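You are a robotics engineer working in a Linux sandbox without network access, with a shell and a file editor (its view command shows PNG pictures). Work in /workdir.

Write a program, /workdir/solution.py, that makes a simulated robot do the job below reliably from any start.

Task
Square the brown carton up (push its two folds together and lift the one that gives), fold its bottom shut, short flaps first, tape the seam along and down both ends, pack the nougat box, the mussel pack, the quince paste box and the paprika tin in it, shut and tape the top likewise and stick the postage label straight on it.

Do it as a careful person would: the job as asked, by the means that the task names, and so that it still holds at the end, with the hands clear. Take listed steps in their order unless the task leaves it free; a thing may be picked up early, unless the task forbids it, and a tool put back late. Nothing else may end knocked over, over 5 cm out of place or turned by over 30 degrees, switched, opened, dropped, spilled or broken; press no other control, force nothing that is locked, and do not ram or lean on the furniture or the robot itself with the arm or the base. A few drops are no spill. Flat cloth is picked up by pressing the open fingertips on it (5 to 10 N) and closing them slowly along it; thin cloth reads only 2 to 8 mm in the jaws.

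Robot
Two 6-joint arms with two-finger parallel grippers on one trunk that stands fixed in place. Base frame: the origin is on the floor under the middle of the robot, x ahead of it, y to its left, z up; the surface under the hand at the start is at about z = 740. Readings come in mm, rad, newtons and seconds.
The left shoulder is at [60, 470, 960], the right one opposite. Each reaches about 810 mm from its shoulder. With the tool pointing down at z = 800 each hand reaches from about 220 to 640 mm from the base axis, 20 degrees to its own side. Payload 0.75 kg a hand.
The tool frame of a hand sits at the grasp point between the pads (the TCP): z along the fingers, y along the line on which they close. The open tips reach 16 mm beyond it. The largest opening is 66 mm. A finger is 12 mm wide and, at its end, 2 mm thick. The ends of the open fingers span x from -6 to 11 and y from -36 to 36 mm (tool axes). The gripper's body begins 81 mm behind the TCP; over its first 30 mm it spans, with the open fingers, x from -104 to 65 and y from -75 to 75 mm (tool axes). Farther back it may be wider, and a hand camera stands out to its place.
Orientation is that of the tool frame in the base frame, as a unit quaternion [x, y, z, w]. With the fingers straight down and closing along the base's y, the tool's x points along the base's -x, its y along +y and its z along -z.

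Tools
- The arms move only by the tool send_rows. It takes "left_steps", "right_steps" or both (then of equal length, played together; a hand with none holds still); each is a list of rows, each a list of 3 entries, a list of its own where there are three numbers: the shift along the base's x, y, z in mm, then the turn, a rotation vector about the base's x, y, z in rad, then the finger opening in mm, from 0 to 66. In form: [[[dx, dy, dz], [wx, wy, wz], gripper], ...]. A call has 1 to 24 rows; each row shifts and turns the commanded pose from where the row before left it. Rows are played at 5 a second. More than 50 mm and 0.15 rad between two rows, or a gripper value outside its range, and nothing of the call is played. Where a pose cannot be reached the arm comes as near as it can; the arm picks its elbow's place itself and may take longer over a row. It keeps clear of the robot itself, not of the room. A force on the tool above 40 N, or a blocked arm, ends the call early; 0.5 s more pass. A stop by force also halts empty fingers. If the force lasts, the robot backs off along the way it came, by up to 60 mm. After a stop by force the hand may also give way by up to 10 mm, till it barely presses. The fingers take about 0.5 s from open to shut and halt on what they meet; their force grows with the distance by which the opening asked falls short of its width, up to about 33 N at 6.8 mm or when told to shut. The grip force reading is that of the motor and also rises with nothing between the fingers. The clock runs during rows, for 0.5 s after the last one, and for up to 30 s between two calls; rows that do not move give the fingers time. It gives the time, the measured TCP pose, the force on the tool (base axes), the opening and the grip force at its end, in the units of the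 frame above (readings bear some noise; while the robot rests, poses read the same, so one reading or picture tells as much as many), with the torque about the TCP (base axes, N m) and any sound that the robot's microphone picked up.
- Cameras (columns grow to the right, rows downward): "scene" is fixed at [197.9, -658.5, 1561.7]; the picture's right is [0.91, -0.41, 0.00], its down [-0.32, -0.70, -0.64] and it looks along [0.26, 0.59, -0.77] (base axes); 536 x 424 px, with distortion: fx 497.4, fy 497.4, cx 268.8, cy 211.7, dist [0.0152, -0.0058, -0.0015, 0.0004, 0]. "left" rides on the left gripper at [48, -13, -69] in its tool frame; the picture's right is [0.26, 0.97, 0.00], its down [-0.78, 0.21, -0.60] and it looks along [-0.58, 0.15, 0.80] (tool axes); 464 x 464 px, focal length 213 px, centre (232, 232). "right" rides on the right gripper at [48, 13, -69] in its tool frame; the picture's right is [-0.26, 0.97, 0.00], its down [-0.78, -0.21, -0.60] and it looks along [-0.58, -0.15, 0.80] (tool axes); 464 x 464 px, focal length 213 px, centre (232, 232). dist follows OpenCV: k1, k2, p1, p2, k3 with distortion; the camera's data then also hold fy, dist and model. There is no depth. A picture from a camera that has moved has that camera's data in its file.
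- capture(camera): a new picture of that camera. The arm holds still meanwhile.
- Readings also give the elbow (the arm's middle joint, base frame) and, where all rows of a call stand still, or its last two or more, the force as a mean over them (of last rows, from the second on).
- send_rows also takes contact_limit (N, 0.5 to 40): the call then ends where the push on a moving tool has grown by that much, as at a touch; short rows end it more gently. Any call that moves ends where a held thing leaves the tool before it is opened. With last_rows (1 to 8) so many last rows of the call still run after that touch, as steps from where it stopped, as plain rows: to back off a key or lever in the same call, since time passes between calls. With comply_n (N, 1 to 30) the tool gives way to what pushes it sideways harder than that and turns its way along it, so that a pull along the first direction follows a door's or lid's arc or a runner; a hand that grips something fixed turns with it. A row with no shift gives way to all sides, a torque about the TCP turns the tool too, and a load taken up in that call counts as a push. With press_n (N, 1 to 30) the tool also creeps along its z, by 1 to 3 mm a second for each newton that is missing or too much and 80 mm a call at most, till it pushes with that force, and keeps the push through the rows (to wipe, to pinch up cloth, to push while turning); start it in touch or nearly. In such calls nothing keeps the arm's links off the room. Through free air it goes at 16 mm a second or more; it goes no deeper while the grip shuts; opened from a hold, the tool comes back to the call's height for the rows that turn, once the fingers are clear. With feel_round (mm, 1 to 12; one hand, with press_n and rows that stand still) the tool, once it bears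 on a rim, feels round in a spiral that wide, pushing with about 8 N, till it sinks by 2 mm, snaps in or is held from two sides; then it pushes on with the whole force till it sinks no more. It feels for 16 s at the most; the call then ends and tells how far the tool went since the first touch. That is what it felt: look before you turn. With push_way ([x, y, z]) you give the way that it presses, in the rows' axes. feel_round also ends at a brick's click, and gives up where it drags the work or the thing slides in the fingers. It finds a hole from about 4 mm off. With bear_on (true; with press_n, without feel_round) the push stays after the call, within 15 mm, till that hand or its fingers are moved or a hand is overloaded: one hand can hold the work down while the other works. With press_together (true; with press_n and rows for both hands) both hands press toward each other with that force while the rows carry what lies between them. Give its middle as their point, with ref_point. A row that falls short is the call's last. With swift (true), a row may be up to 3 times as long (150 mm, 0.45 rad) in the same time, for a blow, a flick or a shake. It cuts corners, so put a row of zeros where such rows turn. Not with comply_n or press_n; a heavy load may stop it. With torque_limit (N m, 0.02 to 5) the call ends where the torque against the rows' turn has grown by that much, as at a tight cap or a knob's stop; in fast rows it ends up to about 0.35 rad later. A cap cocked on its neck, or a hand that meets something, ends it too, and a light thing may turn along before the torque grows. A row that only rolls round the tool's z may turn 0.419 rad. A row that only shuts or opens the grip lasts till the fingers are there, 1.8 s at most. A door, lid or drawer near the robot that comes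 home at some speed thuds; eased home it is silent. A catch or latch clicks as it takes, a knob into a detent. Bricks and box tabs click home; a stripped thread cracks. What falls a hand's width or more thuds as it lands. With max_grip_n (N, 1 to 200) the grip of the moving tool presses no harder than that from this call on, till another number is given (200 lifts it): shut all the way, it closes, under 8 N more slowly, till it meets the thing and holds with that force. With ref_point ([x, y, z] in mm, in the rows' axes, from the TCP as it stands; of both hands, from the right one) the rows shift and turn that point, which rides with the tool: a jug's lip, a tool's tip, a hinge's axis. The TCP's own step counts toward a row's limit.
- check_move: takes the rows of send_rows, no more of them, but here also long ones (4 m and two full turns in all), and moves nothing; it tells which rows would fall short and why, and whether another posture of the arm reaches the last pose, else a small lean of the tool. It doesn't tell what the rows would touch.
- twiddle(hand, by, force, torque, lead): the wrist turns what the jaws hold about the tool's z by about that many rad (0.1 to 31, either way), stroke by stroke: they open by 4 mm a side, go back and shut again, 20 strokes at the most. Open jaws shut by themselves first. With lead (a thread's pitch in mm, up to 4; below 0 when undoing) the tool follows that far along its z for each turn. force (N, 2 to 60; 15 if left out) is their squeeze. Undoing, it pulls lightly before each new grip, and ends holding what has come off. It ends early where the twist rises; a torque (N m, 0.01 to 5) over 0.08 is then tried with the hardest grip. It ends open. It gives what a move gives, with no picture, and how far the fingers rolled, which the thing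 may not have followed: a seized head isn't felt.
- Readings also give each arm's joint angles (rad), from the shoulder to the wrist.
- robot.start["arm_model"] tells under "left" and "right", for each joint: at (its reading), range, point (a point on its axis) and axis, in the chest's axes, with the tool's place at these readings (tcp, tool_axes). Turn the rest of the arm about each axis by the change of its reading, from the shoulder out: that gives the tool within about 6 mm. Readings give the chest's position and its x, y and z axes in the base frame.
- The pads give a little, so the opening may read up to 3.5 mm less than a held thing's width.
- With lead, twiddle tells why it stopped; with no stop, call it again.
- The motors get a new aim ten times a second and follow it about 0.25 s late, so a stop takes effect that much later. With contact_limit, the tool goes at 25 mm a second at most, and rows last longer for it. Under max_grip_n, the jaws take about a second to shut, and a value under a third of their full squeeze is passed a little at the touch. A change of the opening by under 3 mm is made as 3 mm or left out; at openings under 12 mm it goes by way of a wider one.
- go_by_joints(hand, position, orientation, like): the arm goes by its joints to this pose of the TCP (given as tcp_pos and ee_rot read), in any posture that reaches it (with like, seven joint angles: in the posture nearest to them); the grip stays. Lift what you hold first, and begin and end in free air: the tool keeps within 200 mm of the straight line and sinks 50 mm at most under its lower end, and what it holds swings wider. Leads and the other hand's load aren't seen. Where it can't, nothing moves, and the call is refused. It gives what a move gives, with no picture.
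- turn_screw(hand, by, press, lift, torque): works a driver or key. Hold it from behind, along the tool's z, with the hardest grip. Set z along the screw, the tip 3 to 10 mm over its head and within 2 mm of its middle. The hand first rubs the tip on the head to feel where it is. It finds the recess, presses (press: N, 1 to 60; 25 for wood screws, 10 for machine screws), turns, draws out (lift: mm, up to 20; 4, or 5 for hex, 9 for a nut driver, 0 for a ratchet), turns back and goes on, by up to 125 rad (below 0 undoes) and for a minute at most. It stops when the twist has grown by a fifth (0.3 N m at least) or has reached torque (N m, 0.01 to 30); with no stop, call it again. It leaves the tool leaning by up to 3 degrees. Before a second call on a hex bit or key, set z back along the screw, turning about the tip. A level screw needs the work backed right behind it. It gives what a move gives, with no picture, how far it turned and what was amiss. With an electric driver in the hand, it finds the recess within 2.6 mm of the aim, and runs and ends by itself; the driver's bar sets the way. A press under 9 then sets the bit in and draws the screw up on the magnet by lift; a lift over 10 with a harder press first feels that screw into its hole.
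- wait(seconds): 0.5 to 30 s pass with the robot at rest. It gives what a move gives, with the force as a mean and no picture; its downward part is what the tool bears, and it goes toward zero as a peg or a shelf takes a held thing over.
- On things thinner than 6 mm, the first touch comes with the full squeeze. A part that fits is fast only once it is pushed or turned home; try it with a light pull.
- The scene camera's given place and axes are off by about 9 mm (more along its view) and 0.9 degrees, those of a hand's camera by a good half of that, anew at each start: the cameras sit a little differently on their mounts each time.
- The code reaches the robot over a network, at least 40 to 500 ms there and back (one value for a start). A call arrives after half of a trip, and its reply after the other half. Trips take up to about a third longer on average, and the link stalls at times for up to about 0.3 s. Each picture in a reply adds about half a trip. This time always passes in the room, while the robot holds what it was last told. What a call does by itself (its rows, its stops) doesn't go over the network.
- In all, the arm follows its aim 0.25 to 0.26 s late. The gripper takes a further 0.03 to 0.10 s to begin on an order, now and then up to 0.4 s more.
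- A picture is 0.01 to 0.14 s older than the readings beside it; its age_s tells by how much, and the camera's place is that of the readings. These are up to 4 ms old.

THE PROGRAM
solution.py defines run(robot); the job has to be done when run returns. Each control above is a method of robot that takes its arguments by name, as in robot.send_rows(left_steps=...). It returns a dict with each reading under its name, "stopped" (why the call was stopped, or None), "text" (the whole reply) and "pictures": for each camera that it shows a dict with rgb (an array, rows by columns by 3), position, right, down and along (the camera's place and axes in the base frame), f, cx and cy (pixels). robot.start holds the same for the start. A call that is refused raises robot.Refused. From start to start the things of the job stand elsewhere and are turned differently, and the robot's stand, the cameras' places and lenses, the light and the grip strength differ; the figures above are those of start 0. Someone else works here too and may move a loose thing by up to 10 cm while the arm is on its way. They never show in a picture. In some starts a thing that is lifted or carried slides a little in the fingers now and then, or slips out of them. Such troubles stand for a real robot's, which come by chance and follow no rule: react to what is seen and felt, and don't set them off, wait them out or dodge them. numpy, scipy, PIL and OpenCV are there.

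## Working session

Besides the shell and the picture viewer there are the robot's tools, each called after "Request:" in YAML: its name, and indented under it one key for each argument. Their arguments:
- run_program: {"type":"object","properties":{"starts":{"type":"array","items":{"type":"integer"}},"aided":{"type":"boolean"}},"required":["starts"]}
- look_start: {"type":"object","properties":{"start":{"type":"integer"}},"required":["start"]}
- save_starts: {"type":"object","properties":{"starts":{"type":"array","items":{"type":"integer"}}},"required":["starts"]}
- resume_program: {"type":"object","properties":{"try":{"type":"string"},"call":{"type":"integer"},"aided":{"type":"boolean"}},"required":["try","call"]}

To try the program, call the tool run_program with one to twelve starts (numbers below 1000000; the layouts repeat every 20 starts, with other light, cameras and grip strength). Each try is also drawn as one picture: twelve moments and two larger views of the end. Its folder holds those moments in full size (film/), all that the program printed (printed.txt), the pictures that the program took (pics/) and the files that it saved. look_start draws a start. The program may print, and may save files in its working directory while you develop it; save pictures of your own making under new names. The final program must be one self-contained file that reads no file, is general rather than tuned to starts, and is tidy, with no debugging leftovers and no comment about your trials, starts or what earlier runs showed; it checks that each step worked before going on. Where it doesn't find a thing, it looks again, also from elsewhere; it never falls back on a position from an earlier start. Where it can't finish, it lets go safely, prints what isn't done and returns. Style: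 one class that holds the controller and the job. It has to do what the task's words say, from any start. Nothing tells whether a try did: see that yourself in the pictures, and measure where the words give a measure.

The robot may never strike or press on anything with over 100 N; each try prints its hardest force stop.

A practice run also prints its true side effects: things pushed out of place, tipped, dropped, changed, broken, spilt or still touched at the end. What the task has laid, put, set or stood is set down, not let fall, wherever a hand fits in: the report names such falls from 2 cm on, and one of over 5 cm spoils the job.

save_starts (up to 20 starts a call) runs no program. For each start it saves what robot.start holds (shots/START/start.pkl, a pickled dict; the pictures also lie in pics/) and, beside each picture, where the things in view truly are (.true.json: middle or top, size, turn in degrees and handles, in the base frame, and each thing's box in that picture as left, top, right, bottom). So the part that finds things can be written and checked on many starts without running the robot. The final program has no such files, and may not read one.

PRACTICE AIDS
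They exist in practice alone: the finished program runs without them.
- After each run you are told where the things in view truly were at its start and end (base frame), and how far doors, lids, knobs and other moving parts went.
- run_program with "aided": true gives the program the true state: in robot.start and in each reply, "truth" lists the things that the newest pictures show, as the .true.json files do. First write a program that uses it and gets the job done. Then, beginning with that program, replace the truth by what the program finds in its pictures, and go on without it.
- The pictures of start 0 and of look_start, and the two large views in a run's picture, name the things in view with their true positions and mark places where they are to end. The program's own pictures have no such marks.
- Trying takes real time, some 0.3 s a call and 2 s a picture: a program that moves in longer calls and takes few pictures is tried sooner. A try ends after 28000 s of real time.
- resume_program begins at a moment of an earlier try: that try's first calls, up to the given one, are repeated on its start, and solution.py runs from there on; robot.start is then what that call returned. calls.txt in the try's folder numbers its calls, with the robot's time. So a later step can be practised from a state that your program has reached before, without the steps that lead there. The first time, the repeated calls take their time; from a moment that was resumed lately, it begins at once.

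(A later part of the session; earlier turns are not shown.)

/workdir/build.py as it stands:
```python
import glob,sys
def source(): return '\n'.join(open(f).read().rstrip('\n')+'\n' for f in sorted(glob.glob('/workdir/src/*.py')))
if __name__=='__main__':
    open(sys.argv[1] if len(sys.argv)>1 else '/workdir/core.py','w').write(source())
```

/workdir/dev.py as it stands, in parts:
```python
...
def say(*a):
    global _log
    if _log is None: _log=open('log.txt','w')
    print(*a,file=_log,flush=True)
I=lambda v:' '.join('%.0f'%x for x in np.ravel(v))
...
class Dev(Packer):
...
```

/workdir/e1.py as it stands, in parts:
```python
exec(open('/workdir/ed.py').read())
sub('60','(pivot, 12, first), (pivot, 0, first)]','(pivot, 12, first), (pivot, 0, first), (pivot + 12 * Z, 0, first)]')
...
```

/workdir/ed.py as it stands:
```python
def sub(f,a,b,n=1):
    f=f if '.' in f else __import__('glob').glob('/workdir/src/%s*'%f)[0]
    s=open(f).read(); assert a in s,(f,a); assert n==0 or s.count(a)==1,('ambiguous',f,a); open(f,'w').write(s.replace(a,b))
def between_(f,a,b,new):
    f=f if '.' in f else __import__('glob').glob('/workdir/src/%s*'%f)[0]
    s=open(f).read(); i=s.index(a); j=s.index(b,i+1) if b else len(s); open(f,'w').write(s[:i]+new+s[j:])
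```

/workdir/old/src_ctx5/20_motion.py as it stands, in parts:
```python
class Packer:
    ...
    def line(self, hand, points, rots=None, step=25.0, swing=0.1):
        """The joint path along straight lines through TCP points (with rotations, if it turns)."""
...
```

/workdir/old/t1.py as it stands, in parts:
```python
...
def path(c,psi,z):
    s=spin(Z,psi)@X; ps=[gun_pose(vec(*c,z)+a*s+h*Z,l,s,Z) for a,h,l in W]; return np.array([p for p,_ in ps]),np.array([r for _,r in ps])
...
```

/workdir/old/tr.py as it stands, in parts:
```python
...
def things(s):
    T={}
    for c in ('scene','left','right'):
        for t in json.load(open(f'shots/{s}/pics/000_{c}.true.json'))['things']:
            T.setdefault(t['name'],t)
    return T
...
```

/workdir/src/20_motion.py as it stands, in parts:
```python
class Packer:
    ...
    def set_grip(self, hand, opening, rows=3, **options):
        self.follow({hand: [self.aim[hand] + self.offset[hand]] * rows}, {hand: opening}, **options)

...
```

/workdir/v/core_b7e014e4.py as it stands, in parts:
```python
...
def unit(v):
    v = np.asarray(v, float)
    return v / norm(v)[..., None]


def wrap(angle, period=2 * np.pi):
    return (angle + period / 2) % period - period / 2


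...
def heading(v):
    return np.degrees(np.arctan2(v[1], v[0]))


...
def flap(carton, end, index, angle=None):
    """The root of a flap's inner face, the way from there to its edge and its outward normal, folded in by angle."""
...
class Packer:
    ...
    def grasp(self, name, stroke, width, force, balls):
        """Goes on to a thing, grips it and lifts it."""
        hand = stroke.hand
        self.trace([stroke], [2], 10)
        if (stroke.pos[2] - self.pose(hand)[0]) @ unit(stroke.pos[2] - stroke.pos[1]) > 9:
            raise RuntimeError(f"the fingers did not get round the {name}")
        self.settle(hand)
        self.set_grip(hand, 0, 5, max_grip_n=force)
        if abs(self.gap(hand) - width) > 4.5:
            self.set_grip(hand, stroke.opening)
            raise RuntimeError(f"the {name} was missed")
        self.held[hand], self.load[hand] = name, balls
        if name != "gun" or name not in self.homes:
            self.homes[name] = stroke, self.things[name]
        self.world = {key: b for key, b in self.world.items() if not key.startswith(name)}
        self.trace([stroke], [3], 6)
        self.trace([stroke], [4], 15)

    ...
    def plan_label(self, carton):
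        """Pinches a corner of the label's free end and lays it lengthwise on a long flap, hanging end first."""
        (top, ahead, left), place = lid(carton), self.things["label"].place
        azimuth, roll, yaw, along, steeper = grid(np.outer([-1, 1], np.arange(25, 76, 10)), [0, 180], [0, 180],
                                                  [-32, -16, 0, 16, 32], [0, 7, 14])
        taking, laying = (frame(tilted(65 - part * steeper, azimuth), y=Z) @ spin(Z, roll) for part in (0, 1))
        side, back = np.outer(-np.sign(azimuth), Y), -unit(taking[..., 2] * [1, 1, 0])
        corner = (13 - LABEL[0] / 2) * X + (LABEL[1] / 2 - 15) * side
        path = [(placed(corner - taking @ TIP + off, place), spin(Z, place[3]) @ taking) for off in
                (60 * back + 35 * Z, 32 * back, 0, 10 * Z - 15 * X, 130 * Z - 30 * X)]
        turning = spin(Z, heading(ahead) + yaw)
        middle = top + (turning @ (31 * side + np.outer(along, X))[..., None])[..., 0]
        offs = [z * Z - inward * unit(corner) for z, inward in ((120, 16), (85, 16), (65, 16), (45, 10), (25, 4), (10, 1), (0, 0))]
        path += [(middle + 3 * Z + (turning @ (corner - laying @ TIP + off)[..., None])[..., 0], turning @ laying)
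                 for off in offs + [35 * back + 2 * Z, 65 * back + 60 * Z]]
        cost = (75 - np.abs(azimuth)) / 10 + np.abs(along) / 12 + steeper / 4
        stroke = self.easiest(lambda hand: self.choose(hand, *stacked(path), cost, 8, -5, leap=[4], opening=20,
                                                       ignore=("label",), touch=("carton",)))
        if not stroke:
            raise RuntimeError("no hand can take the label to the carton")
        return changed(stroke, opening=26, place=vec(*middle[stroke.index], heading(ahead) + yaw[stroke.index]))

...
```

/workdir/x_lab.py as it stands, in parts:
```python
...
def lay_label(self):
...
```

View /workdir/v/m.png

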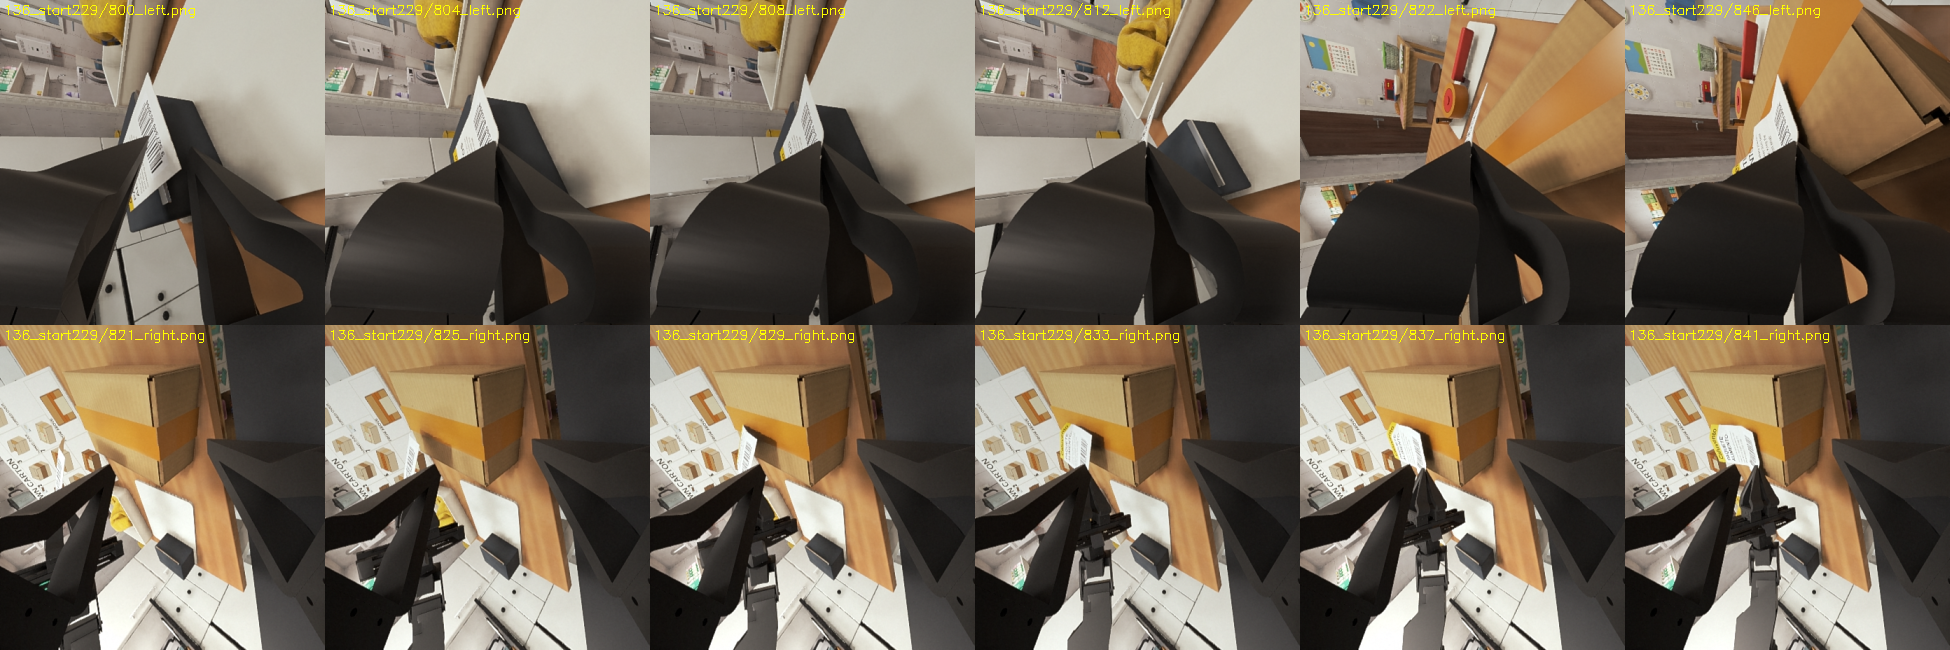

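```bash
cd /workdir && python3 - <<'EOF'
import glob,os,cv2,numpy as np
n=lambda f:int(os.path.basename(f).split('_')[0])
R=sorted(glob.glob('/workdir/runs/136*/pics/*right.png'),key=n)[-5:]
S=sorted(glob.glob('/workdir/runs/136*/pics/*scene.png'),key=n)
print([n(f) for f in R],[n(f) for f in S[-9:]])
a=[cv2.resize(cv2.imread(f)[120:240,90:210],None,fx=3,fy=3,interpolation=cv2.INTER_CUBIC) for f in R]
b=[cv2.resize(cv2.imread(f)[215:335,200:320],None,fx=3,fy=3,interpolation=cv2.INTER_CUBIC) for f in S[-8:-4]+S[-1:]]
o=np.vstack([np.hstack(a),np.hstack(b)])
for x in range(0,o.shape[1],60): cv2.line(o,(x,0),(x,719),(255,0,0),1)
for y in range(0,720,60): cv2.line(o,(0,y),(1799,y),(255,0,0),1)
cv2.imwrite('v/m.png',o)
EOF
```

```text
[829, 833, 837, 841, 845] [824, 828, 832, 836, 840, 844, 848, 850, 852]
```

View /workdir/v/m.png

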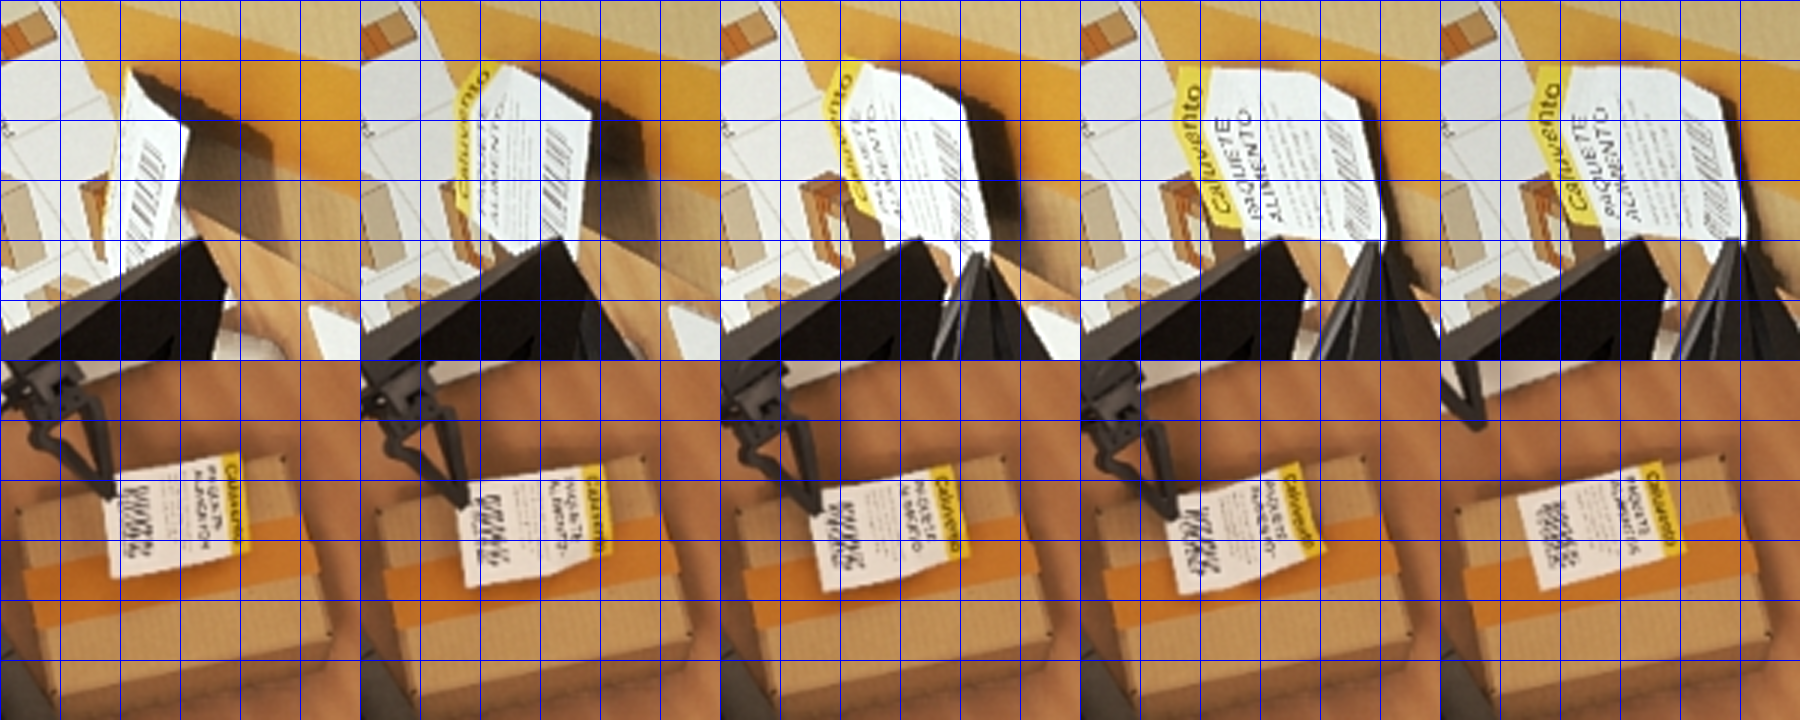

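```bash
cd /workdir && python3 - <<'EOF'
exec(open('/workdir/ed.py').read())
sub('80','''        offs = [z * Z - inward * unit(corner) for z, inward in ((120, 16), (85, 16), (65, 16), (45, 10), (25, 4), (10, 1), (0, 0))]
''','''        offs = [z * Z + part * (24 * X - 16 * side)
                for z, part in ((120, 1), (85, 1), (65, 1), (45, 0.6), (25, 0.25), (10, 0.06), (0, 0))]
''')
sub('80','''        """Pinches a corner of the label's free end and lays it lengthwise on a long flap, hanging end first."""
''','''        """Pinches a corner of the label's free end and lays it lengthwise on a long flap.

        The opposite corner hangs lowest and stays where it touches, so the hand starts nearer to that corner's place.
        """
''')
EOF
cat > solution.py <<'EOF'
exec(open('/workdir/dev.py').read())
def run(robot):
    d=Dev(robot); d.probing=False; d.verbose=True
    try:
        d.lay_label(); t=d.truth['postage label']
        say('LABEL ERR %.1f'%wrap(t['yaw']+90-heading(d.k.rot[:,0]),180),'own %.1f'%wrap(d.things['label'].place[3]-heading(d.carton.rot[:,0]),180),t['foot_top_z'],I((vec(*t['centre'])-d.k.pos)@d.k.rot))
    except Exception: say(traceback.format_exc())
EOF
grep "CK lay_label" runs/135*/log.txt runs/104_start158/log.txt runs/114_start165/log.txt
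```

```text
runs/135_start226/log.txt:CK lay_label  call 710 t 1281
runs/135_start229/log.txt:CK lay_label  call 726 t 1502
runs/135_start231/log.txt:CK lay_label  call 879 t 1524
runs/135_start232/log.txt:CK lay_label  call 748 t 1495
runs/135_start233/log.txt:CK lay_label  call 672 t 1459
runs/135_start236/log.txt:CK lay_label  call 861 t 1727
runs/104_start158/log.txt:CK lay_label  call 836 t 1589
runs/114_start165/log.txt:CK lay_label  call 922 t 1568
```

Request:
resume_program:
  try: "135_start229"
  call: 726
  aided: true

```text
start 229: the program ran to its end; ended at 1581 s after 37 calls; force stops 0; side effects: none; picture: runs/137_start229/film.png
truly, at the start (base frame, mm): brown carton middle [369.0, -137.0, 742.0], turned -67.0 degrees; nougat box middle [425.0, 100.0, 759.0], turned -11.0 degrees; brown carton inside top [331.0, -154.0, 816.0], turned -67.0 degrees; mussel pack middle [430.0, 186.0, 762.0], turned -16.0 degrees; quince paste box middle [575.0, 254.0, 766.0], turned -17.0 degrees; paprika tin middle [547.0, 138.0, 781.0], turned -7.0 degrees; postage label middle [456.0, 298.0, 823.0], turned -13.0 degrees; parcel board middle [488.0, 213.0, 744.0], turned -13.0 degrees; label feeder middle [462.0, 323.0, 785.0], turned -13.0 degrees; brown carton left wall middle [357.0, -107.0, 748.0], turned to 2.0 degrees (shut 90.0, open 0.0); brown carton left bottom flap middle [282.0, -139.0, 748.0], turned to 0.0 degrees (shut 90.0, open 0.0); brown carton left top flap middle [431.0, -75.0, 748.0], turned to 0.0 degrees (shut 90.0, open 0.0); brown carton front bottom flap middle [291.0, -171.0, 742.0], turned to 0.0 degrees (shut 90.0, open 0.0); brown carton front top flap middle [448.0, -104.0, 742.0], turned to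 0.0 degrees (shut 90.0, open 0.0); brown carton back wall middle [426.0, -270.0, 751.0], turned to 178.0 degrees (shut 90.0, open 0.0); brown carton back bottom flap middle [348.0, -304.0, 751.0], turned to 0.0 degrees (shut 90.0, open 0.0)
truly, at the end (base frame, mm): brown carton middle [349.0, -215.0, 790.0], turned 158.0 degrees; postage label middle [389.0, -117.0, 840.0], turned -113.0 degrees; brown carton front top flap middle [362.0, -181.0, 838.0], turned to 90.4 degrees (shut 90.0, open 0.0); brown carton right top flap middle [310.0, -120.0, 834.0], turned to 90.6 degrees (shut 90.0, open 0.0); brown carton back top flap middle [388.0, -111.0, 838.0], turned to 90.2 degrees (shut 90.0, open 0.0); brown carton left top flap middle [440.0, -172.0, 834.0], turned to 90.5 degrees (shut 90.0, open 0.0); brown carton back wall middle [401.0, -76.0, 790.0], turned to 91.1 degrees (shut 90.0, open 0.0); brown carton right wall middle [276.0, -106.0, 790.0], turned to 88.9 degrees (shut 90.0, open 0.0); brown carton left wall middle [474.0, -185.0, 790.0], turned to 88.9 degrees (shut 90.0, open 0.0); parcel board middle [488.0, 213.0, 744.0], turned -13.0 degrees; label feeder middle [463.0, 322.0, 785.0], turned -13.0 degrees; red tape gun middle [444.0, -508.0, 777.0], turned 0.0 degrees; tape gun board middle [434.0, -520.0, 744.0], turned -89.0 degrees
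truly, parts that move: brown carton left wall turns from 90 (shut) to 0 (open) degrees: 2 at the start, 2 to 88.9 on the way, 88.9 at the end; brown carton left bottom flap turns from 90 (shut) to 0 (open) degrees: 0 at the start, 0 to 0 on the way, 0 at the end; brown carton left top flap turns from 90 (shut) to 0 (open) degrees: 0 at the start, 0 to 91.2 on the way, 90.5 at the end; brown carton front bottom flap turns from 90 (shut) to 0 (open) degrees: 0 at the start, 0 to 0 on the way, 0 at the end; brown carton front top flap turns from 90 (shut) to 0 (open) degrees: 0 at the start, 0 to 90.4 on the way, 90.4 at the end; brown carton back wall turns from 90 (shut) to 0 (open) degrees: 178 at the start, 91.1 to 178 on the way, 91.1 at the end; brown carton back bottom flap turns from 90 (shut) to 0 (open) degrees: 0 at the start, 0 to 0 on the way, 0 at the end; brown carton right top flap turns from 90 (shut) to 0 (open) degrees: 91 at the start, 90.6 to 91 on the way, 90.6 at the end
```

Request:
resume_program:
  try: "104_start158"
  call: 836
  aided: true

```text
start 158: the program ran to its end; ended at 1609 s after 12 calls; force stops 1, the hardest at 40 N; side effects: none; picture: runs/138_start158/film.png
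truly, at the start (base frame, mm): nougat box middle [439.0, 231.0, 759.0], turned -177.0 degrees; brown carton inside top [422.0, -233.0, 816.0], turned -86.0 degrees; mussel pack middle [455.0, 146.0, 762.0], turned 178.0 degrees; quince paste box middle [332.0, 44.0, 766.0], turned 177.0 degrees; paprika tin middle [330.0, 163.0, 781.0], turned -173.0 degrees; postage label middle [457.0, 31.0, 823.0], turned -179.0 degrees; brown carton left bottom flap middle [381.0, -203.0, 748.0], turned to 0.0 degrees (shut 90.0, open 0.0); brown carton front bottom flap middle [379.0, -236.0, 742.0], turned to 0.0 degrees (shut 90.0, open 0.0); brown carton left wall middle [462.0, -198.0, 748.0], turned to 2.0 degrees (shut 90.0, open 0.0); brown carton back bottom flap middle [389.0, -381.0, 751.0], turned to 0.0 degrees (shut 90.0, open 0.0); brown carton back wall middle [473.0, -375.0, 751.0], turned to 178.0 degrees (shut 90.0, open 0.0); brown carton left top flap middle [543.0, -193.0, 748.0], turned to 0.0 degrees (shut 90.0, open 0.0); label feeder middle [458.0, 5.0, 785.0], turned -179.0 degrees; brown carton front top flap middle [549.0, -225.0, 742.0], turned to 0.0 degrees (shut 90.0, open 0.0); parcel board middle [406.0, 105.0, 744.0], turned -179.0 degrees; brown carton back top flap middle [558.0, -370.0, 751.0], turned to 0.0 degrees (shut 90.0, open 0.0)
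truly, at the end (base frame, mm): brown carton middle [392.0, -253.0, 790.0], turned -171.0 degrees; postage label middle [457.0, 31.0, 823.0], turned -179.0 degrees; parcel board middle [406.0, 105.0, 744.0], turned -179.0 degrees; label feeder middle [458.0, 5.0, 785.0], turned -179.0 degrees; brown carton back wall middle [364.0, -107.0, 790.0], turned to 91.2 degrees (shut 90.0, open 0.0); brown carton front top flap middle [386.0, -217.0, 838.0], turned to 90.4 degrees (shut 90.0, open 0.0); brown carton back top flap middle [370.0, -143.0, 838.0], turned to 90.4 degrees (shut 90.0, open 0.0); brown carton right top flap middle [309.0, -191.0, 834.0], turned to 90.8 degrees (shut 90.0, open 0.0); brown carton left top flap middle [447.0, -169.0, 834.0], turned to 90.6 degrees (shut 90.0, open 0.0); brown carton left wall middle [483.0, -162.0, 790.0], turned to 88.8 degrees (shut 90.0, open 0.0); brown carton right wall middle [273.0, -197.0, 790.0], turned to 88.8 degrees (shut 90.0, open 0.0); washing basin middle [770.0, 125.0, 770.0], turned -90.0 degrees; yellow t-shirt middle [773.0, 134.0, 776.0], its own corners (two of the hem, then the upper outer ends) [[694.0, 129.0, 745.0], [766.0, 139.0, 745.0], [822.0, 36.0, 745.0], [718.0, 211.0, 745.0]], the middle of its top edge [856.0, 112.0, 749.0], 20% lying open; red tape gun middle [473.0, -606.0, 777.0], turned 3.0 degrees
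truly, parts that move: brown carton left bottom flap turns from 90 (shut) to 0 (open) degrees: 0 at the start, 0 to 154.9 on the way, 89.7 at the end; brown carton front bottom flap turns from 90 (shut) to 0 (open) degrees: 0 at the start, -0.3 to 90.4 on the way, 90 at the end; brown carton left wall turns from 90 (shut) to 0 (open) degrees: 2 at the start, 2 to 135 on the way, 88.8 at the end; brown carton back bottom flap turns from 90 (shut) to 0 (open) degrees: 0 at the start, -1.5 to 90.4 on the way, 90 at the end; brown carton back wall turns from 90 (shut) to 0 (open) degrees: 178 at the start, 45 to 178 on the way, 91.2 at the end; brown carton left top flap turns from 90 (shut) to 0 (open) degrees: 0 at the start, -0.5 to 142.4 on the way, 90.6 at the end; brown carton front top flap turns from 90 (shut) to 0 (open) degrees: 0 at the start, -87.1 to 90.5 on the way, 90.4 at the end; brown carton back top flap turns from 90 (shut) to 0 (open) degrees: 0 at the start, -93.5 to 90.4 on the way, 90.4 at the end
```

Request:
resume_program:
  try: "135_start233"
  call: 672
  aided: true

```text
start 233: the program ran to its end; ended at 1510 s after 29 calls; force stops 0; side effects: none; picture: runs/139_start233/film.png
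truly, at the start (base frame, mm): nougat box middle [290.0, 135.0, 759.0], turned -86.0 degrees; brown carton inside top [402.0, -175.0, 816.0], turned -121.0 degrees; mussel pack middle [374.0, 154.0, 762.0], turned -91.0 degrees; quince paste box middle [479.0, 33.0, 766.0], turned -92.0 degrees; paprika tin middle [360.0, 28.0, 781.0], turned -82.0 degrees; postage label middle [489.0, 158.0, 823.0], turned -88.0 degrees; brown carton left bottom flap middle [386.0, -127.0, 748.0], turned to 0.0 degrees (shut 90.0, open 0.0); parcel board middle [416.0, 105.0, 744.0], turned -88.0 degrees; brown carton front bottom flap middle [365.0, -153.0, 742.0], turned to 0.0 degrees (shut 90.0, open 0.0); brown carton back bottom flap middle [290.0, -277.0, 751.0], turned to 0.0 degrees (shut 90.0, open 0.0); brown carton left wall middle [455.0, -169.0, 748.0], turned to 2.0 degrees (shut 90.0, open 0.0); brown carton back wall middle [363.0, -321.0, 751.0], turned to 178.0 degrees (shut 90.0, open 0.0); label feeder middle [515.0, 159.0, 785.0], turned -88.0 degrees; brown carton left top flap middle [525.0, -211.0, 748.0], turned to 0.0 degrees (shut 90.0, open 0.0); brown carton front top flap middle [511.0, -241.0, 742.0], turned to 0.0 degrees (shut 90.0, open 0.0); brown carton back top flap middle [436.0, -365.0, 751.0], turned to 0.0 degrees (shut 90.0, open 0.0)
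truly, at the end (base frame, mm): brown carton middle [356.0, -229.0, 790.0], turned 158.0 degrees; postage label middle [396.0, -127.0, 840.0], turned -108.0 degrees; brown carton front top flap middle [369.0, -194.0, 838.0], turned to 90.5 degrees (shut 90.0, open 0.0); brown carton right top flap middle [317.0, -133.0, 833.0], turned to 91.6 degrees (shut 90.0, open 0.0); brown carton back top flap middle [394.0, -124.0, 838.0], turned to 90.4 degrees (shut 90.0, open 0.0); brown carton left top flap middle [446.0, -185.0, 833.0], turned to 92.2 degrees (shut 90.0, open 0.0); brown carton back wall middle [407.0, -89.0, 790.0], turned to 91.3 degrees (shut 90.0, open 0.0); brown carton right wall middle [282.0, -120.0, 790.0], turned to 88.7 degrees (shut 90.0, open 0.0); brown carton left wall middle [481.0, -198.0, 790.0], turned to 88.7 degrees (shut 90.0, open 0.0); parcel board middle [416.0, 105.0, 744.0], turned -88.0 degrees; label feeder middle [515.0, 159.0, 785.0], turned -87.0 degrees; red tape gun middle [434.0, -542.0, 777.0], turned -9.0 degrees
truly, parts that move: brown carton left bottom flap turns from 90 (shut) to 0 (open) degrees: 0 at the start, 0 to 151.7 on the way, 89.7 at the end; brown carton front bottom flap turns from 90 (shut) to 0 (open) degrees: 0 at the start, -0.1 to 90.4 on the way, 90 at the end; brown carton back bottom flap turns from 90 (shut) to 0 (open) degrees: 0 at the start, -1.5 to 90.4 on the way, 90 at the end; brown carton left wall turns from 90 (shut) to 0 (open) degrees: 2 at the start, 2 to 135 on the way, 88.7 at the end; brown carton back wall turns from 90 (shut) to 0 (open) degrees: 178 at the start, 45 to 178 on the way, 91.3 at the end; brown carton left top flap turns from 90 (shut) to 0 (open) degrees: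 0 at the start, -0.3 to 142.6 on the way, 92.2 at the end; brown carton front top flap turns from 90 (shut) to 0 (open) degrees: 0 at the start, -92.6 to 90.7 on the way, 90.5 at the end; brown carton back top flap turns from 90 (shut) to 0 (open) degrees: 0 at the start, -84.2 to 90.4 on the way, 90.4 at the end
```

Request:
resume_program:
  try: "135_start236"
  call: 861
  aided: true

```text
start 236: the program ran to its end; ended at 1766 s after 25 calls; force stops 0; side effects: none; picture: runs/140_start236/film.png
truly, at the start (base frame, mm): brown carton middle [479.0, -261.0, 742.0], turned -100.0 degrees; nougat box middle [578.0, 4.0, 759.0], turned 89.0 degrees; brown carton inside top [438.0, -253.0, 816.0], turned -100.0 degrees; mussel pack middle [492.0, -6.0, 762.0], turned 84.0 degrees; quince paste box middle [399.0, 124.0, 766.0], turned 83.0 degrees; paprika tin middle [519.0, 118.0, 781.0], turned 93.0 degrees; postage label middle [377.0, 0.0, 823.0], turned 87.0 degrees; label feeder middle [351.0, 2.0, 785.0], turned 87.0 degrees; parcel board middle [455.0, 46.0, 744.0], turned 87.0 degrees; brown carton left wall middle [485.0, -229.0, 748.0], turned to 2.0 degrees (shut 90.0, open 0.0); brown carton back wall middle [454.0, -404.0, 751.0], turned to 178.0 degrees (shut 90.0, open 0.0); brown carton front bottom flap middle [396.0, -246.0, 742.0], turned to 0.0 degrees (shut 90.0, open 0.0); brown carton left bottom flap middle [405.0, -214.0, 748.0], turned to 0.0 degrees (shut 90.0, open 0.0); brown carton back bottom flap middle [370.0, -388.0, 751.0], turned to 0.0 degrees (shut 90.0, open 0.0); brown carton front top flap middle [563.0, -276.0, 742.0], turned to 0.0 degrees (shut 90.0, open 0.0); brown carton left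 top flap middle [565.0, -243.0, 748.0], turned to 0.0 degrees (shut 90.0, open 0.0)
truly, at the end (base frame, mm): brown carton middle [362.0, -240.0, 790.0], turned -179.0 degrees; postage label middle [356.0, -132.0, 841.0], turned 90.0 degrees; brown carton front top flap middle [361.0, -203.0, 838.0], turned to 90.3 degrees (shut 90.0, open 0.0); brown carton right top flap middle [289.0, -166.0, 834.0], turned to 90.0 degrees (shut 90.0, open 0.0); brown carton back top flap middle [357.0, -128.0, 838.0], turned to 90.3 degrees (shut 90.0, open 0.0); brown carton left top flap middle [429.0, -165.0, 834.0], turned to 90.0 degrees (shut 90.0, open 0.0); label feeder middle [353.0, 1.0, 785.0], turned 86.0 degrees; brown carton back wall middle [356.0, -91.0, 790.0], turned to 91.4 degrees (shut 90.0, open 0.0); brown carton right wall middle [252.0, -167.0, 790.0], turned to 88.6 degrees (shut 90.0, open 0.0); brown carton left wall middle [466.0, -164.0, 790.0], turned to 88.6 degrees (shut 90.0, open 0.0); parcel board middle [457.0, 45.0, 744.0], turned 86.0 degrees
truly, parts that move: brown carton left wall turns from 90 (shut) to 0 (open) degrees: 2 at the start, 2 to 135 on the way, 88.6 at the end; brown carton back wall turns from 90 (shut) to 0 (open) degrees: 178 at the start, 45 to 178 on the way, 91.4 at the end; brown carton front bottom flap turns from 90 (shut) to 0 (open) degrees: 0 at the start, -0.7 to 90.4 on the way, 90 at the end; brown carton left bottom flap turns from 90 (shut) to 0 (open) degrees: 0 at the start, 0 to 152.3 on the way, 89.7 at the end; brown carton back bottom flap turns from 90 (shut) to 0 (open) degrees: 0 at the start, -5.9 to 90 on the way, 90 at the end; brown carton front top flap turns from 90 (shut) to 0 (open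) degrees: 0 at the start, -92.8 to 90.4 on the way, 90.3 at the end; brown carton left top flap turns from 90 (shut) to 0 (open) degrees: 0 at the start, -0.7 to 142.4 on the way, 90 at the end; brown carton back top flap turns from 90 (shut) to 0 (open) degrees: 0 at the start, -86.6 to 90.3 on the way, 90.3 at the end
```

```bash
cd /workdir; grep "LABEL ERR\|Error" runs/13[789]*/log.txt runs/14*/log.txt
```

```text
runs/137_start229/log.txt:LABEL ERR -1.3 own -2.0 [839.0, 841.0] -2 50 32
runs/138_start158/log.txt:    raise RuntimeError(f"the {name} was missed")
runs/138_start158/log.txt:RuntimeError: the label was missed
runs/139_start233/log.txt:LABEL ERR 3.4 own 3.7 [839.0, 841.0] -2 50 35
runs/140_start236/log.txt:LABEL ERR -0.8 own -0.4 [839.0, 842.0] 3 51 34
```

```bash
cd /workdir && cut -c1-190 runs/138*/log.txt | head -22; echo; cut -c1-150 runs/139*/log.txt; echo;  cut -c1-150 runs/140*/log.txt; awk '/CK lay_label/{f=1} f{print} /CK dab/{f=0}' runs/104_start158/log.txt | cut -c1-150 | head -12
```

```text
loaded /workdir/runs/104_start158/ck_1588.70.pkl
   [840] spot label moved 1.7 e 0.71 c 0.61 449 34 824 272 err -1 0 -0 0.8 tilt 0
    [841] approach:1524 l 378 88 830 e -1 1 -0 F -5 8 5 gap 26.6 
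   [844] fit 0.33 c 372 -177 791 yaw -169.6 up -0 100 0 th 90 fl 90 90 90 90 | 90 90 90 90 (lrs, 0 s)
         true    c 372 -177 791 yaw -169.8 up -0 100 0 th 89 fl 90 90 90 90 | 90 91 90 91  err -0 0 0 0.2
    [845] grasp:1554 l 408 82 831 e -2 1 1 F -6 9 6 gap 26.6 
    [847] grasp:1558 l 410 79 830 e 0 -1 -1 F -8 11 7 gap 4.9 
    [848] grasp:1560 l 412 78 831 e 2 -2 0 F -3 7 4 gap 25.8 
Traceback (most recent call last):
  File "solution.py", line 5, in run
    d.lay_label(); t=d.truth['postage label']
    ~~~~~~~~~~~^^
  File "/workdir/v/core_d00b274e.py", line 2537, in lay_label
    self.grasp("label", stroke, 0, 200, fill(hanging, 20))
    ~~~~~~~~~~^^^^^^^^^^^^^^^^^^^^^^^^^^^^^^^^^^^^^^^^^^^^
  File "/workdir/v/core_d00b274e.py", line 1561, in grasp
    raise RuntimeError(f"the {name} was missed")
RuntimeError: the label was missed


loaded /workdir/runs/135_start233/ck_1459.10.pkl
   [674] spot label moved 1.0 e 0.66 c 0.55 485 161 822 2 err 1 0 0 -0.1 tilt 0
    [675] approach:1524 l 419 222 825 e 0 -1 -4 F -7 3 6 gap 25.8 
   [681] fit 0.37 c 380 -159 789 yaw 160.5 up 0 100 0 th 90 fl 90 90 90 90 | 90 90 90 90 (lrs, 0 s)
         true    c 380 -158 789 yaw 159.1 up -0 100 -0 th 89 fl 90 90 90 90 | 90 92 90 93  err -0 -0 0 1.4
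    [682] grasp:1554 l 434 195 830 e -0 1 1 F -7 5 6 gap 25.8 
    [683] grasp:1558 l 435 193 835 e 1 -2 7 F -11 8 11 gap 0.4 
    [684] grasp:1566 l 421 194 839 e 2 -0 0 F 8 -3 -9 gap 0.0 
    [685] grasp:1567 l 403 195 953 e -0 1 -5 F -2 2 -8 gap 0.0 
    [688] lay_label:2540 l 360 -78 854 e 4 0 5 F -1 1 8 gap 0.0 
    [689] let_go:1570 l 359 -78 853 e 3 -0 4 F 2 -1 8 gap 11.0 
    [690] lay_label:2542 l 354 -43 847 e 1 0 -4 F 7 -11 -8 gap 12.2 
    [691] lay_label:2543 l 351 -14 904 e 1 -1 -5 F 8 -11 -7 gap 12.2 
   [696] fit 0.36 c 380 -157 789 yaw 159.2 up 0 100 0 th 90 fl 90 90 90 90 | 90 90 90 90 (lrs, 0 s)
         true    c 380 -157 788 yaw 159.1 up 0 100 0 th 89 fl 90 90 90 90 | 90 92 90 92  err 1 0 1 0.1
   [701] spot label moved 7.9 e 0.80 c 0.53 394 -125 840 -17 err 0 0 1 0.4 tilt 0
LABEL ERR 3.4 own 3.7 [839.0, 841.0] -2 50 35

loaded /workdir/runs/135_start236/ck_1727.40.pkl
   [863] spot label moved 2.0 e 0.73 c 0.61 378 -0 822 178 err -1 -2 0 0.2 tilt 0
    [864] approach:1524 l 437 64 828 e -0 -1 -1 F -11 7 5 gap 25.8 
   [867] fit 0.38 c 358 -170 789 yaw 178.8 up -0 100 -0 th 90 fl 90 90 90 90 | 90 90 90 90 (lrs, 0 s)
         true    c 360 -170 789 yaw 178.9 up -0 100 0 th 89 fl 90 90 90 90 | 90 90 90 90  err -2 -0 0 -0.1
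    [868] grasp:1554 l 429 35 828 e 1 1 -1 F -10 8 5 gap 25.8 
    [869] grasp:1558 l 430 33 833 e 3 -2 4 F -8 7 10 gap 0.8 
    [870] grasp:1566 l 432 31 835 e -11 -3 -3 F -22 10 7 gap 0.0 
    [871] grasp:1567 l 457 34 957 e -0 0 -2 F -1 0 -7 gap 0.0 
    [873] lay_label:2540 l 408 -103 852 e 0 -0 3 F -8 9 5 gap 0.0 
    [874] let_go:1570 l 408 -104 852 e 1 -1 3 F 0 0 6 gap 11.2 
    [875] lay_label:2542 l 417 -69 849 e -0 0 -2 F 14 -14 -8 gap 12.0 
    [876] lay_label:2543 l 424 -40 905 e -1 1 -4 F 14 -12 -6 gap 12.0 
   [881] fit 0.39 c 360 -165 789 yaw -179.1 up -0 100 -0 th 90 fl 90 90 90 90 | 90 90 90 90 (lrs, 0 s)
         true    c 362 -165 789 yaw -178.8 up 0 100 -0 th 89 fl 90 90 90 90 | 90 90 90 90  err -2 -0 1 -0.3
   [886] spot label moved 9.1 e 0.82 c 0.57 359 -132 840 181 err -0 -0 -0 0.1 tilt 0
LABEL ERR -0.8 own -0.4 [839.0, 842.0] 3 51 34
CK lay_label  call 836 t 1589
   [840] spot label moved 1.7 e 0.71 c 0.62 449 34 824 272 err -1 0 -0 0.8 tilt 0
    [841] approach:1489 l 378 88 831 e -1 0 0 F -6 8 5 gap 26.6 
   [844] fit 0.34 c 372 -177 791 yaw -169.8 up -0 100 0 th 90 fl 90 90 90 90 | 90 90 90 90 (lrs, 0 s)
         true    c 372 -177 791 yaw -169.8 up -0 100 0 th 89 fl 90 90 90 90 | 90 91 90 91  err -0 0 1 0.1
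    [845] grasp:1509 l 408 82 831 e -2 1 0 F -7 10 5 gap 26.6 
    [847] grasp:1513 l 413 80 835 e 3 -1 5 F -9 10 9 gap 0.0 
    [848] grasp:1521 l 411 94 840 e 1 -1 -1 F 4 -10 -9 gap 0.0 
    [849] grasp:1522 l 409 110 960 e 0 -1 -1 F -1 0 -8 gap 0.0 
    [856] lay_label:2437 l 406 -104 859 e 1 -1 6 F -6 8 8 gap 0.0 
    [857] let_go:1525 l 407 -105 859 e 1 -1 6 F -2 4 8 gap 11.4 
    [858] lay_label:2439 l 409 -70 855 e 1 -1 0 F 12 -14 -7 gap 12.2 
```

```bash
cd /workdir && grep -c STOPPED runs/104_start158/log.txt; python3 - <<'EOF'
exec(open('/workdir/ed.py').read())
sub('35','self.set_grip(hand, 0, 5, max_grip_n=force)','self.set_grip(hand, 0, 8, max_grip_n=force)')
sub('80','(60 * back + 35 * Z, 32 * back, 0, 10 * Z - 15 * X, 130 * Z - 30 * X)]','(60 * back + 35 * Z, 32 * back + 3 * Z, 3 * Z, 25 * Z + 6 * X, 130 * Z + 40 * X)]')
EOF
```

```text
4
```

Request:
resume_program:
  try: "135_start236"
  call: 861
  aided: true

```text
start 236: the program ran to its end; ended at 1766 s after 25 calls; force stops 0; side effects: none; picture: runs/141_start236/film.png
truly, at the start (base frame, mm): brown carton middle [479.0, -261.0, 742.0], turned -100.0 degrees; nougat box middle [578.0, 4.0, 759.0], turned 89.0 degrees; brown carton inside top [438.0, -253.0, 816.0], turned -100.0 degrees; mussel pack middle [492.0, -6.0, 762.0], turned 84.0 degrees; quince paste box middle [399.0, 124.0, 766.0], turned 83.0 degrees; paprika tin middle [519.0, 118.0, 781.0], turned 93.0 degrees; postage label middle [377.0, 0.0, 823.0], turned 87.0 degrees; label feeder middle [351.0, 2.0, 785.0], turned 87.0 degrees; parcel board middle [455.0, 46.0, 744.0], turned 87.0 degrees; brown carton left wall middle [485.0, -229.0, 748.0], turned to 2.0 degrees (shut 90.0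, open 0.0); brown carton back wall middle [454.0, -404.0, 751.0], turned to 178.0 degrees (shut 90.0, open 0.0); brown carton front bottom flap middle [396.0, -246.0, 742.0], turned to 0.0 degrees (shut 90.0, open 0.0); brown carton left bottom flap middle [405.0, -214.0, 748.0], turned to 0.0 degrees (shut 90.0, open 0.0); brown carton back bottom flap middle [370.0, -388.0, 751.0], turned to 0.0 degrees (shut 90.0, open 0.0); brown carton front top flap middle [563.0, -276.0, 742.0], turned to 0.0 degrees (shut 90.0, open 0.0); brown carton left top flap middle [565.0, -243.0, 748.0], turned to 0.0 degrees (shut 90.0, open 0.0)
truly, at the end (base frame, mm): brown carton middle [359.0, -242.0, 790.0], turned 180.0 degrees; postage label middle [356.0, -134.0, 841.0], turned 88.0 degrees; brown carton front top flap middle [359.0, -205.0, 838.0], turned to 90.3 degrees (shut 90.0, open 0.0); brown carton right top flap middle [288.0, -167.0, 834.0], turned to 90.0 degrees (shut 90.0, open 0.0); brown carton back top flap middle [356.0, -130.0, 838.0], turned to 90.3 degrees (shut 90.0, open 0.0); brown carton left top flap middle [428.0, -169.0, 834.0], turned to 90.0 degrees (shut 90.0, open 0.0); label feeder middle [351.0, 2.0, 785.0], turned 86.0 degrees; brown carton back wall middle [356.0, -93.0, 790.0], turned to 91.4 degrees (shut 90.0, open 0.0); brown carton right wall middle [251.0, -167.0, 790.0], turned to 88.6 degrees (shut 90.0, open 0.0); brown carton left wall middle [464.0, -168.0, 790.0], turned to 88.6 degrees (shut 90.0, open 0.0); parcel board middle [455.0, 46.0, 744.0], turned 87.0 degrees
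truly, parts that move: brown carton left wall turns from 90 (shut) to 0 (open) degrees: 2 at the start, 2 to 88.6 on the way, 88.6 at the end; brown carton back wall turns from 90 (shut) to 0 (open) degrees: 178 at the start, 91.4 to 178 on the way, 91.4 at the end; brown carton front bottom flap turns from 90 (shut) to 0 (open) degrees: 0 at the start, 0 to 0 on the way, 0 at the end; brown carton left bottom flap turns from 90 (shut) to 0 (open) degrees: 0 at the start, 0 to 0 on the way, 0 at the end; brown carton back bottom flap turns from 90 (shut) to 0 (open) degrees: 0 at the start, 0 to 0 on the way, 0 at the end; brown carton front top flap turns from 90 (shut) to 0 (open) degrees: 0 at the start, 0 to 90.3 on the way, 90.3 at the end; brown carton left top flap turns from 90 (shut) to 0 (open) degrees: 0 at the start, 0 to 90 on the way, 90 at the end; brown carton back top flap turns from 90 (shut) to 0 (open) degrees: 90.3 at the start, 90.3 to 90.3 on the way, 90.3 at the end
```

```bash
cd /workdir; cut -c1-150 runs/141*/log.txt | grep -v "fit\|true"
```

```text
loaded /workdir/runs/135_start236/ck_1727.40.pkl
   [863] spot label moved 2.0 e 0.73 c 0.62 378 -0 822 178 err -1 -2 0 0.2 tilt 0
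    [864] approach:1524 l 437 65 831 e -0 -0 -1 F -11 7 5 gap 25.8 
    [868] grasp:1554 l 429 36 831 e 1 1 -1 F -10 8 5 gap 25.8 
    [869] grasp:1558 l 429 33 834 e 2 -1 2 F -7 8 10 gap 0.3 
    [870] grasp:1566 l 421 35 849 e -1 1 -4 F 12 -7 -7 gap 0.0 
    [871] grasp:1567 l 386 35 957 e -1 -2 -1 F 11 -8 -4 gap 0.0 
    [873] lay_label:2540 l 408 -104 853 e 0 -1 4 F -14 16 7 gap 0.0 
    [874] let_go:1570 l 408 -104 852 e 1 -1 3 F 0 1 6 gap 11.2 
    [875] lay_label:2542 l 417 -69 849 e -0 1 -2 F 14 -14 -8 gap 12.0 
    [876] lay_label:2543 l 424 -39 906 e -1 1 -3 F 14 -12 -6 gap 12.0 
   [886] spot label moved 6.7 e 0.82 c 0.56 359 -133 840 178 err -0 0 -0 -0.1 tilt 0
LABEL ERR -1.8 own -2.3 [839.0, 842.0] 2 51 34
```

```bash
cd /workdir; ls; wc -l src/*.py; cat dryall.sh; nproc
```

```text
__pycache__
build.py
ck1.py
ck2.py
ckl.py
core.py
crop.py
dev.py
dry.py
dryall.sh
e1.py
ed.py
fl.py
fl2.py
fl3.py
ft.py
fv.py
last.sh
lg.sh
lp.sh
mem.py
mkmap.py
mont.py
old
pics
q.py
runs
shots
solution.py
src
start0
stub_dev.py
sv.py
t10.py
t11.py
t11b.py
t12.py
t13.py
t14.py
t15.py
t16.py
t17.py
t18.py
t19.py
t19b.py
t19c.py
t20.py
t21.py
t22.py
t23.py
t24.py
t25.py
t26.py
t27.py
t28.py
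t29.py
t30.py
t31.py
t5.py
t6.py
t7.py
t8.py
t9.py
topview.py
tp.py
tv.py
v
vt.py
x_lab.py
x_roll.py
x_t2.py
x_tape.py
x_var.py
    62 src/00_head.py
   176 src/10_math.py
   115 src/12_vision.py
   131 src/14_match.py
   205 src/15_carton.py
    67 src/16_shapes.py
    98 src/17_fit.py
   391 src/20_motion.py
   256 src/30_eyes.py
   126 src/35_handling.py
   136 src/40_places.py
   229 src/50_square.py
   307 src/60_shut.py
   191 src/70_pack.py
    78 src/80_label.py
    27 src/90_job.py
  2595 total
#!/bin/bash
export OMP_NUM_THREADS=1 OPENBLAS_NUM_THREADS=1
cd /workdir; echo ${@:-$(seq 0 19)} | tr ' ' '\n' | xargs -P2 -I{} sh -c 'timeout 400 python3 dry.py {} > v/dry{}.txt 2>&1'
for n in ${@:-$(seq 0 19)}; do echo "$n: $(grep -h 'GAVE UP\|Error\|^end' v/dry$n.txt | cut -c1-150 | tr '\n' ' ') | $(grep -h '  place' v/dry$n.txt | awk '{printf "%s,%s,%s:%s  ",$2,$3,$4,$6}')"; done
2
```

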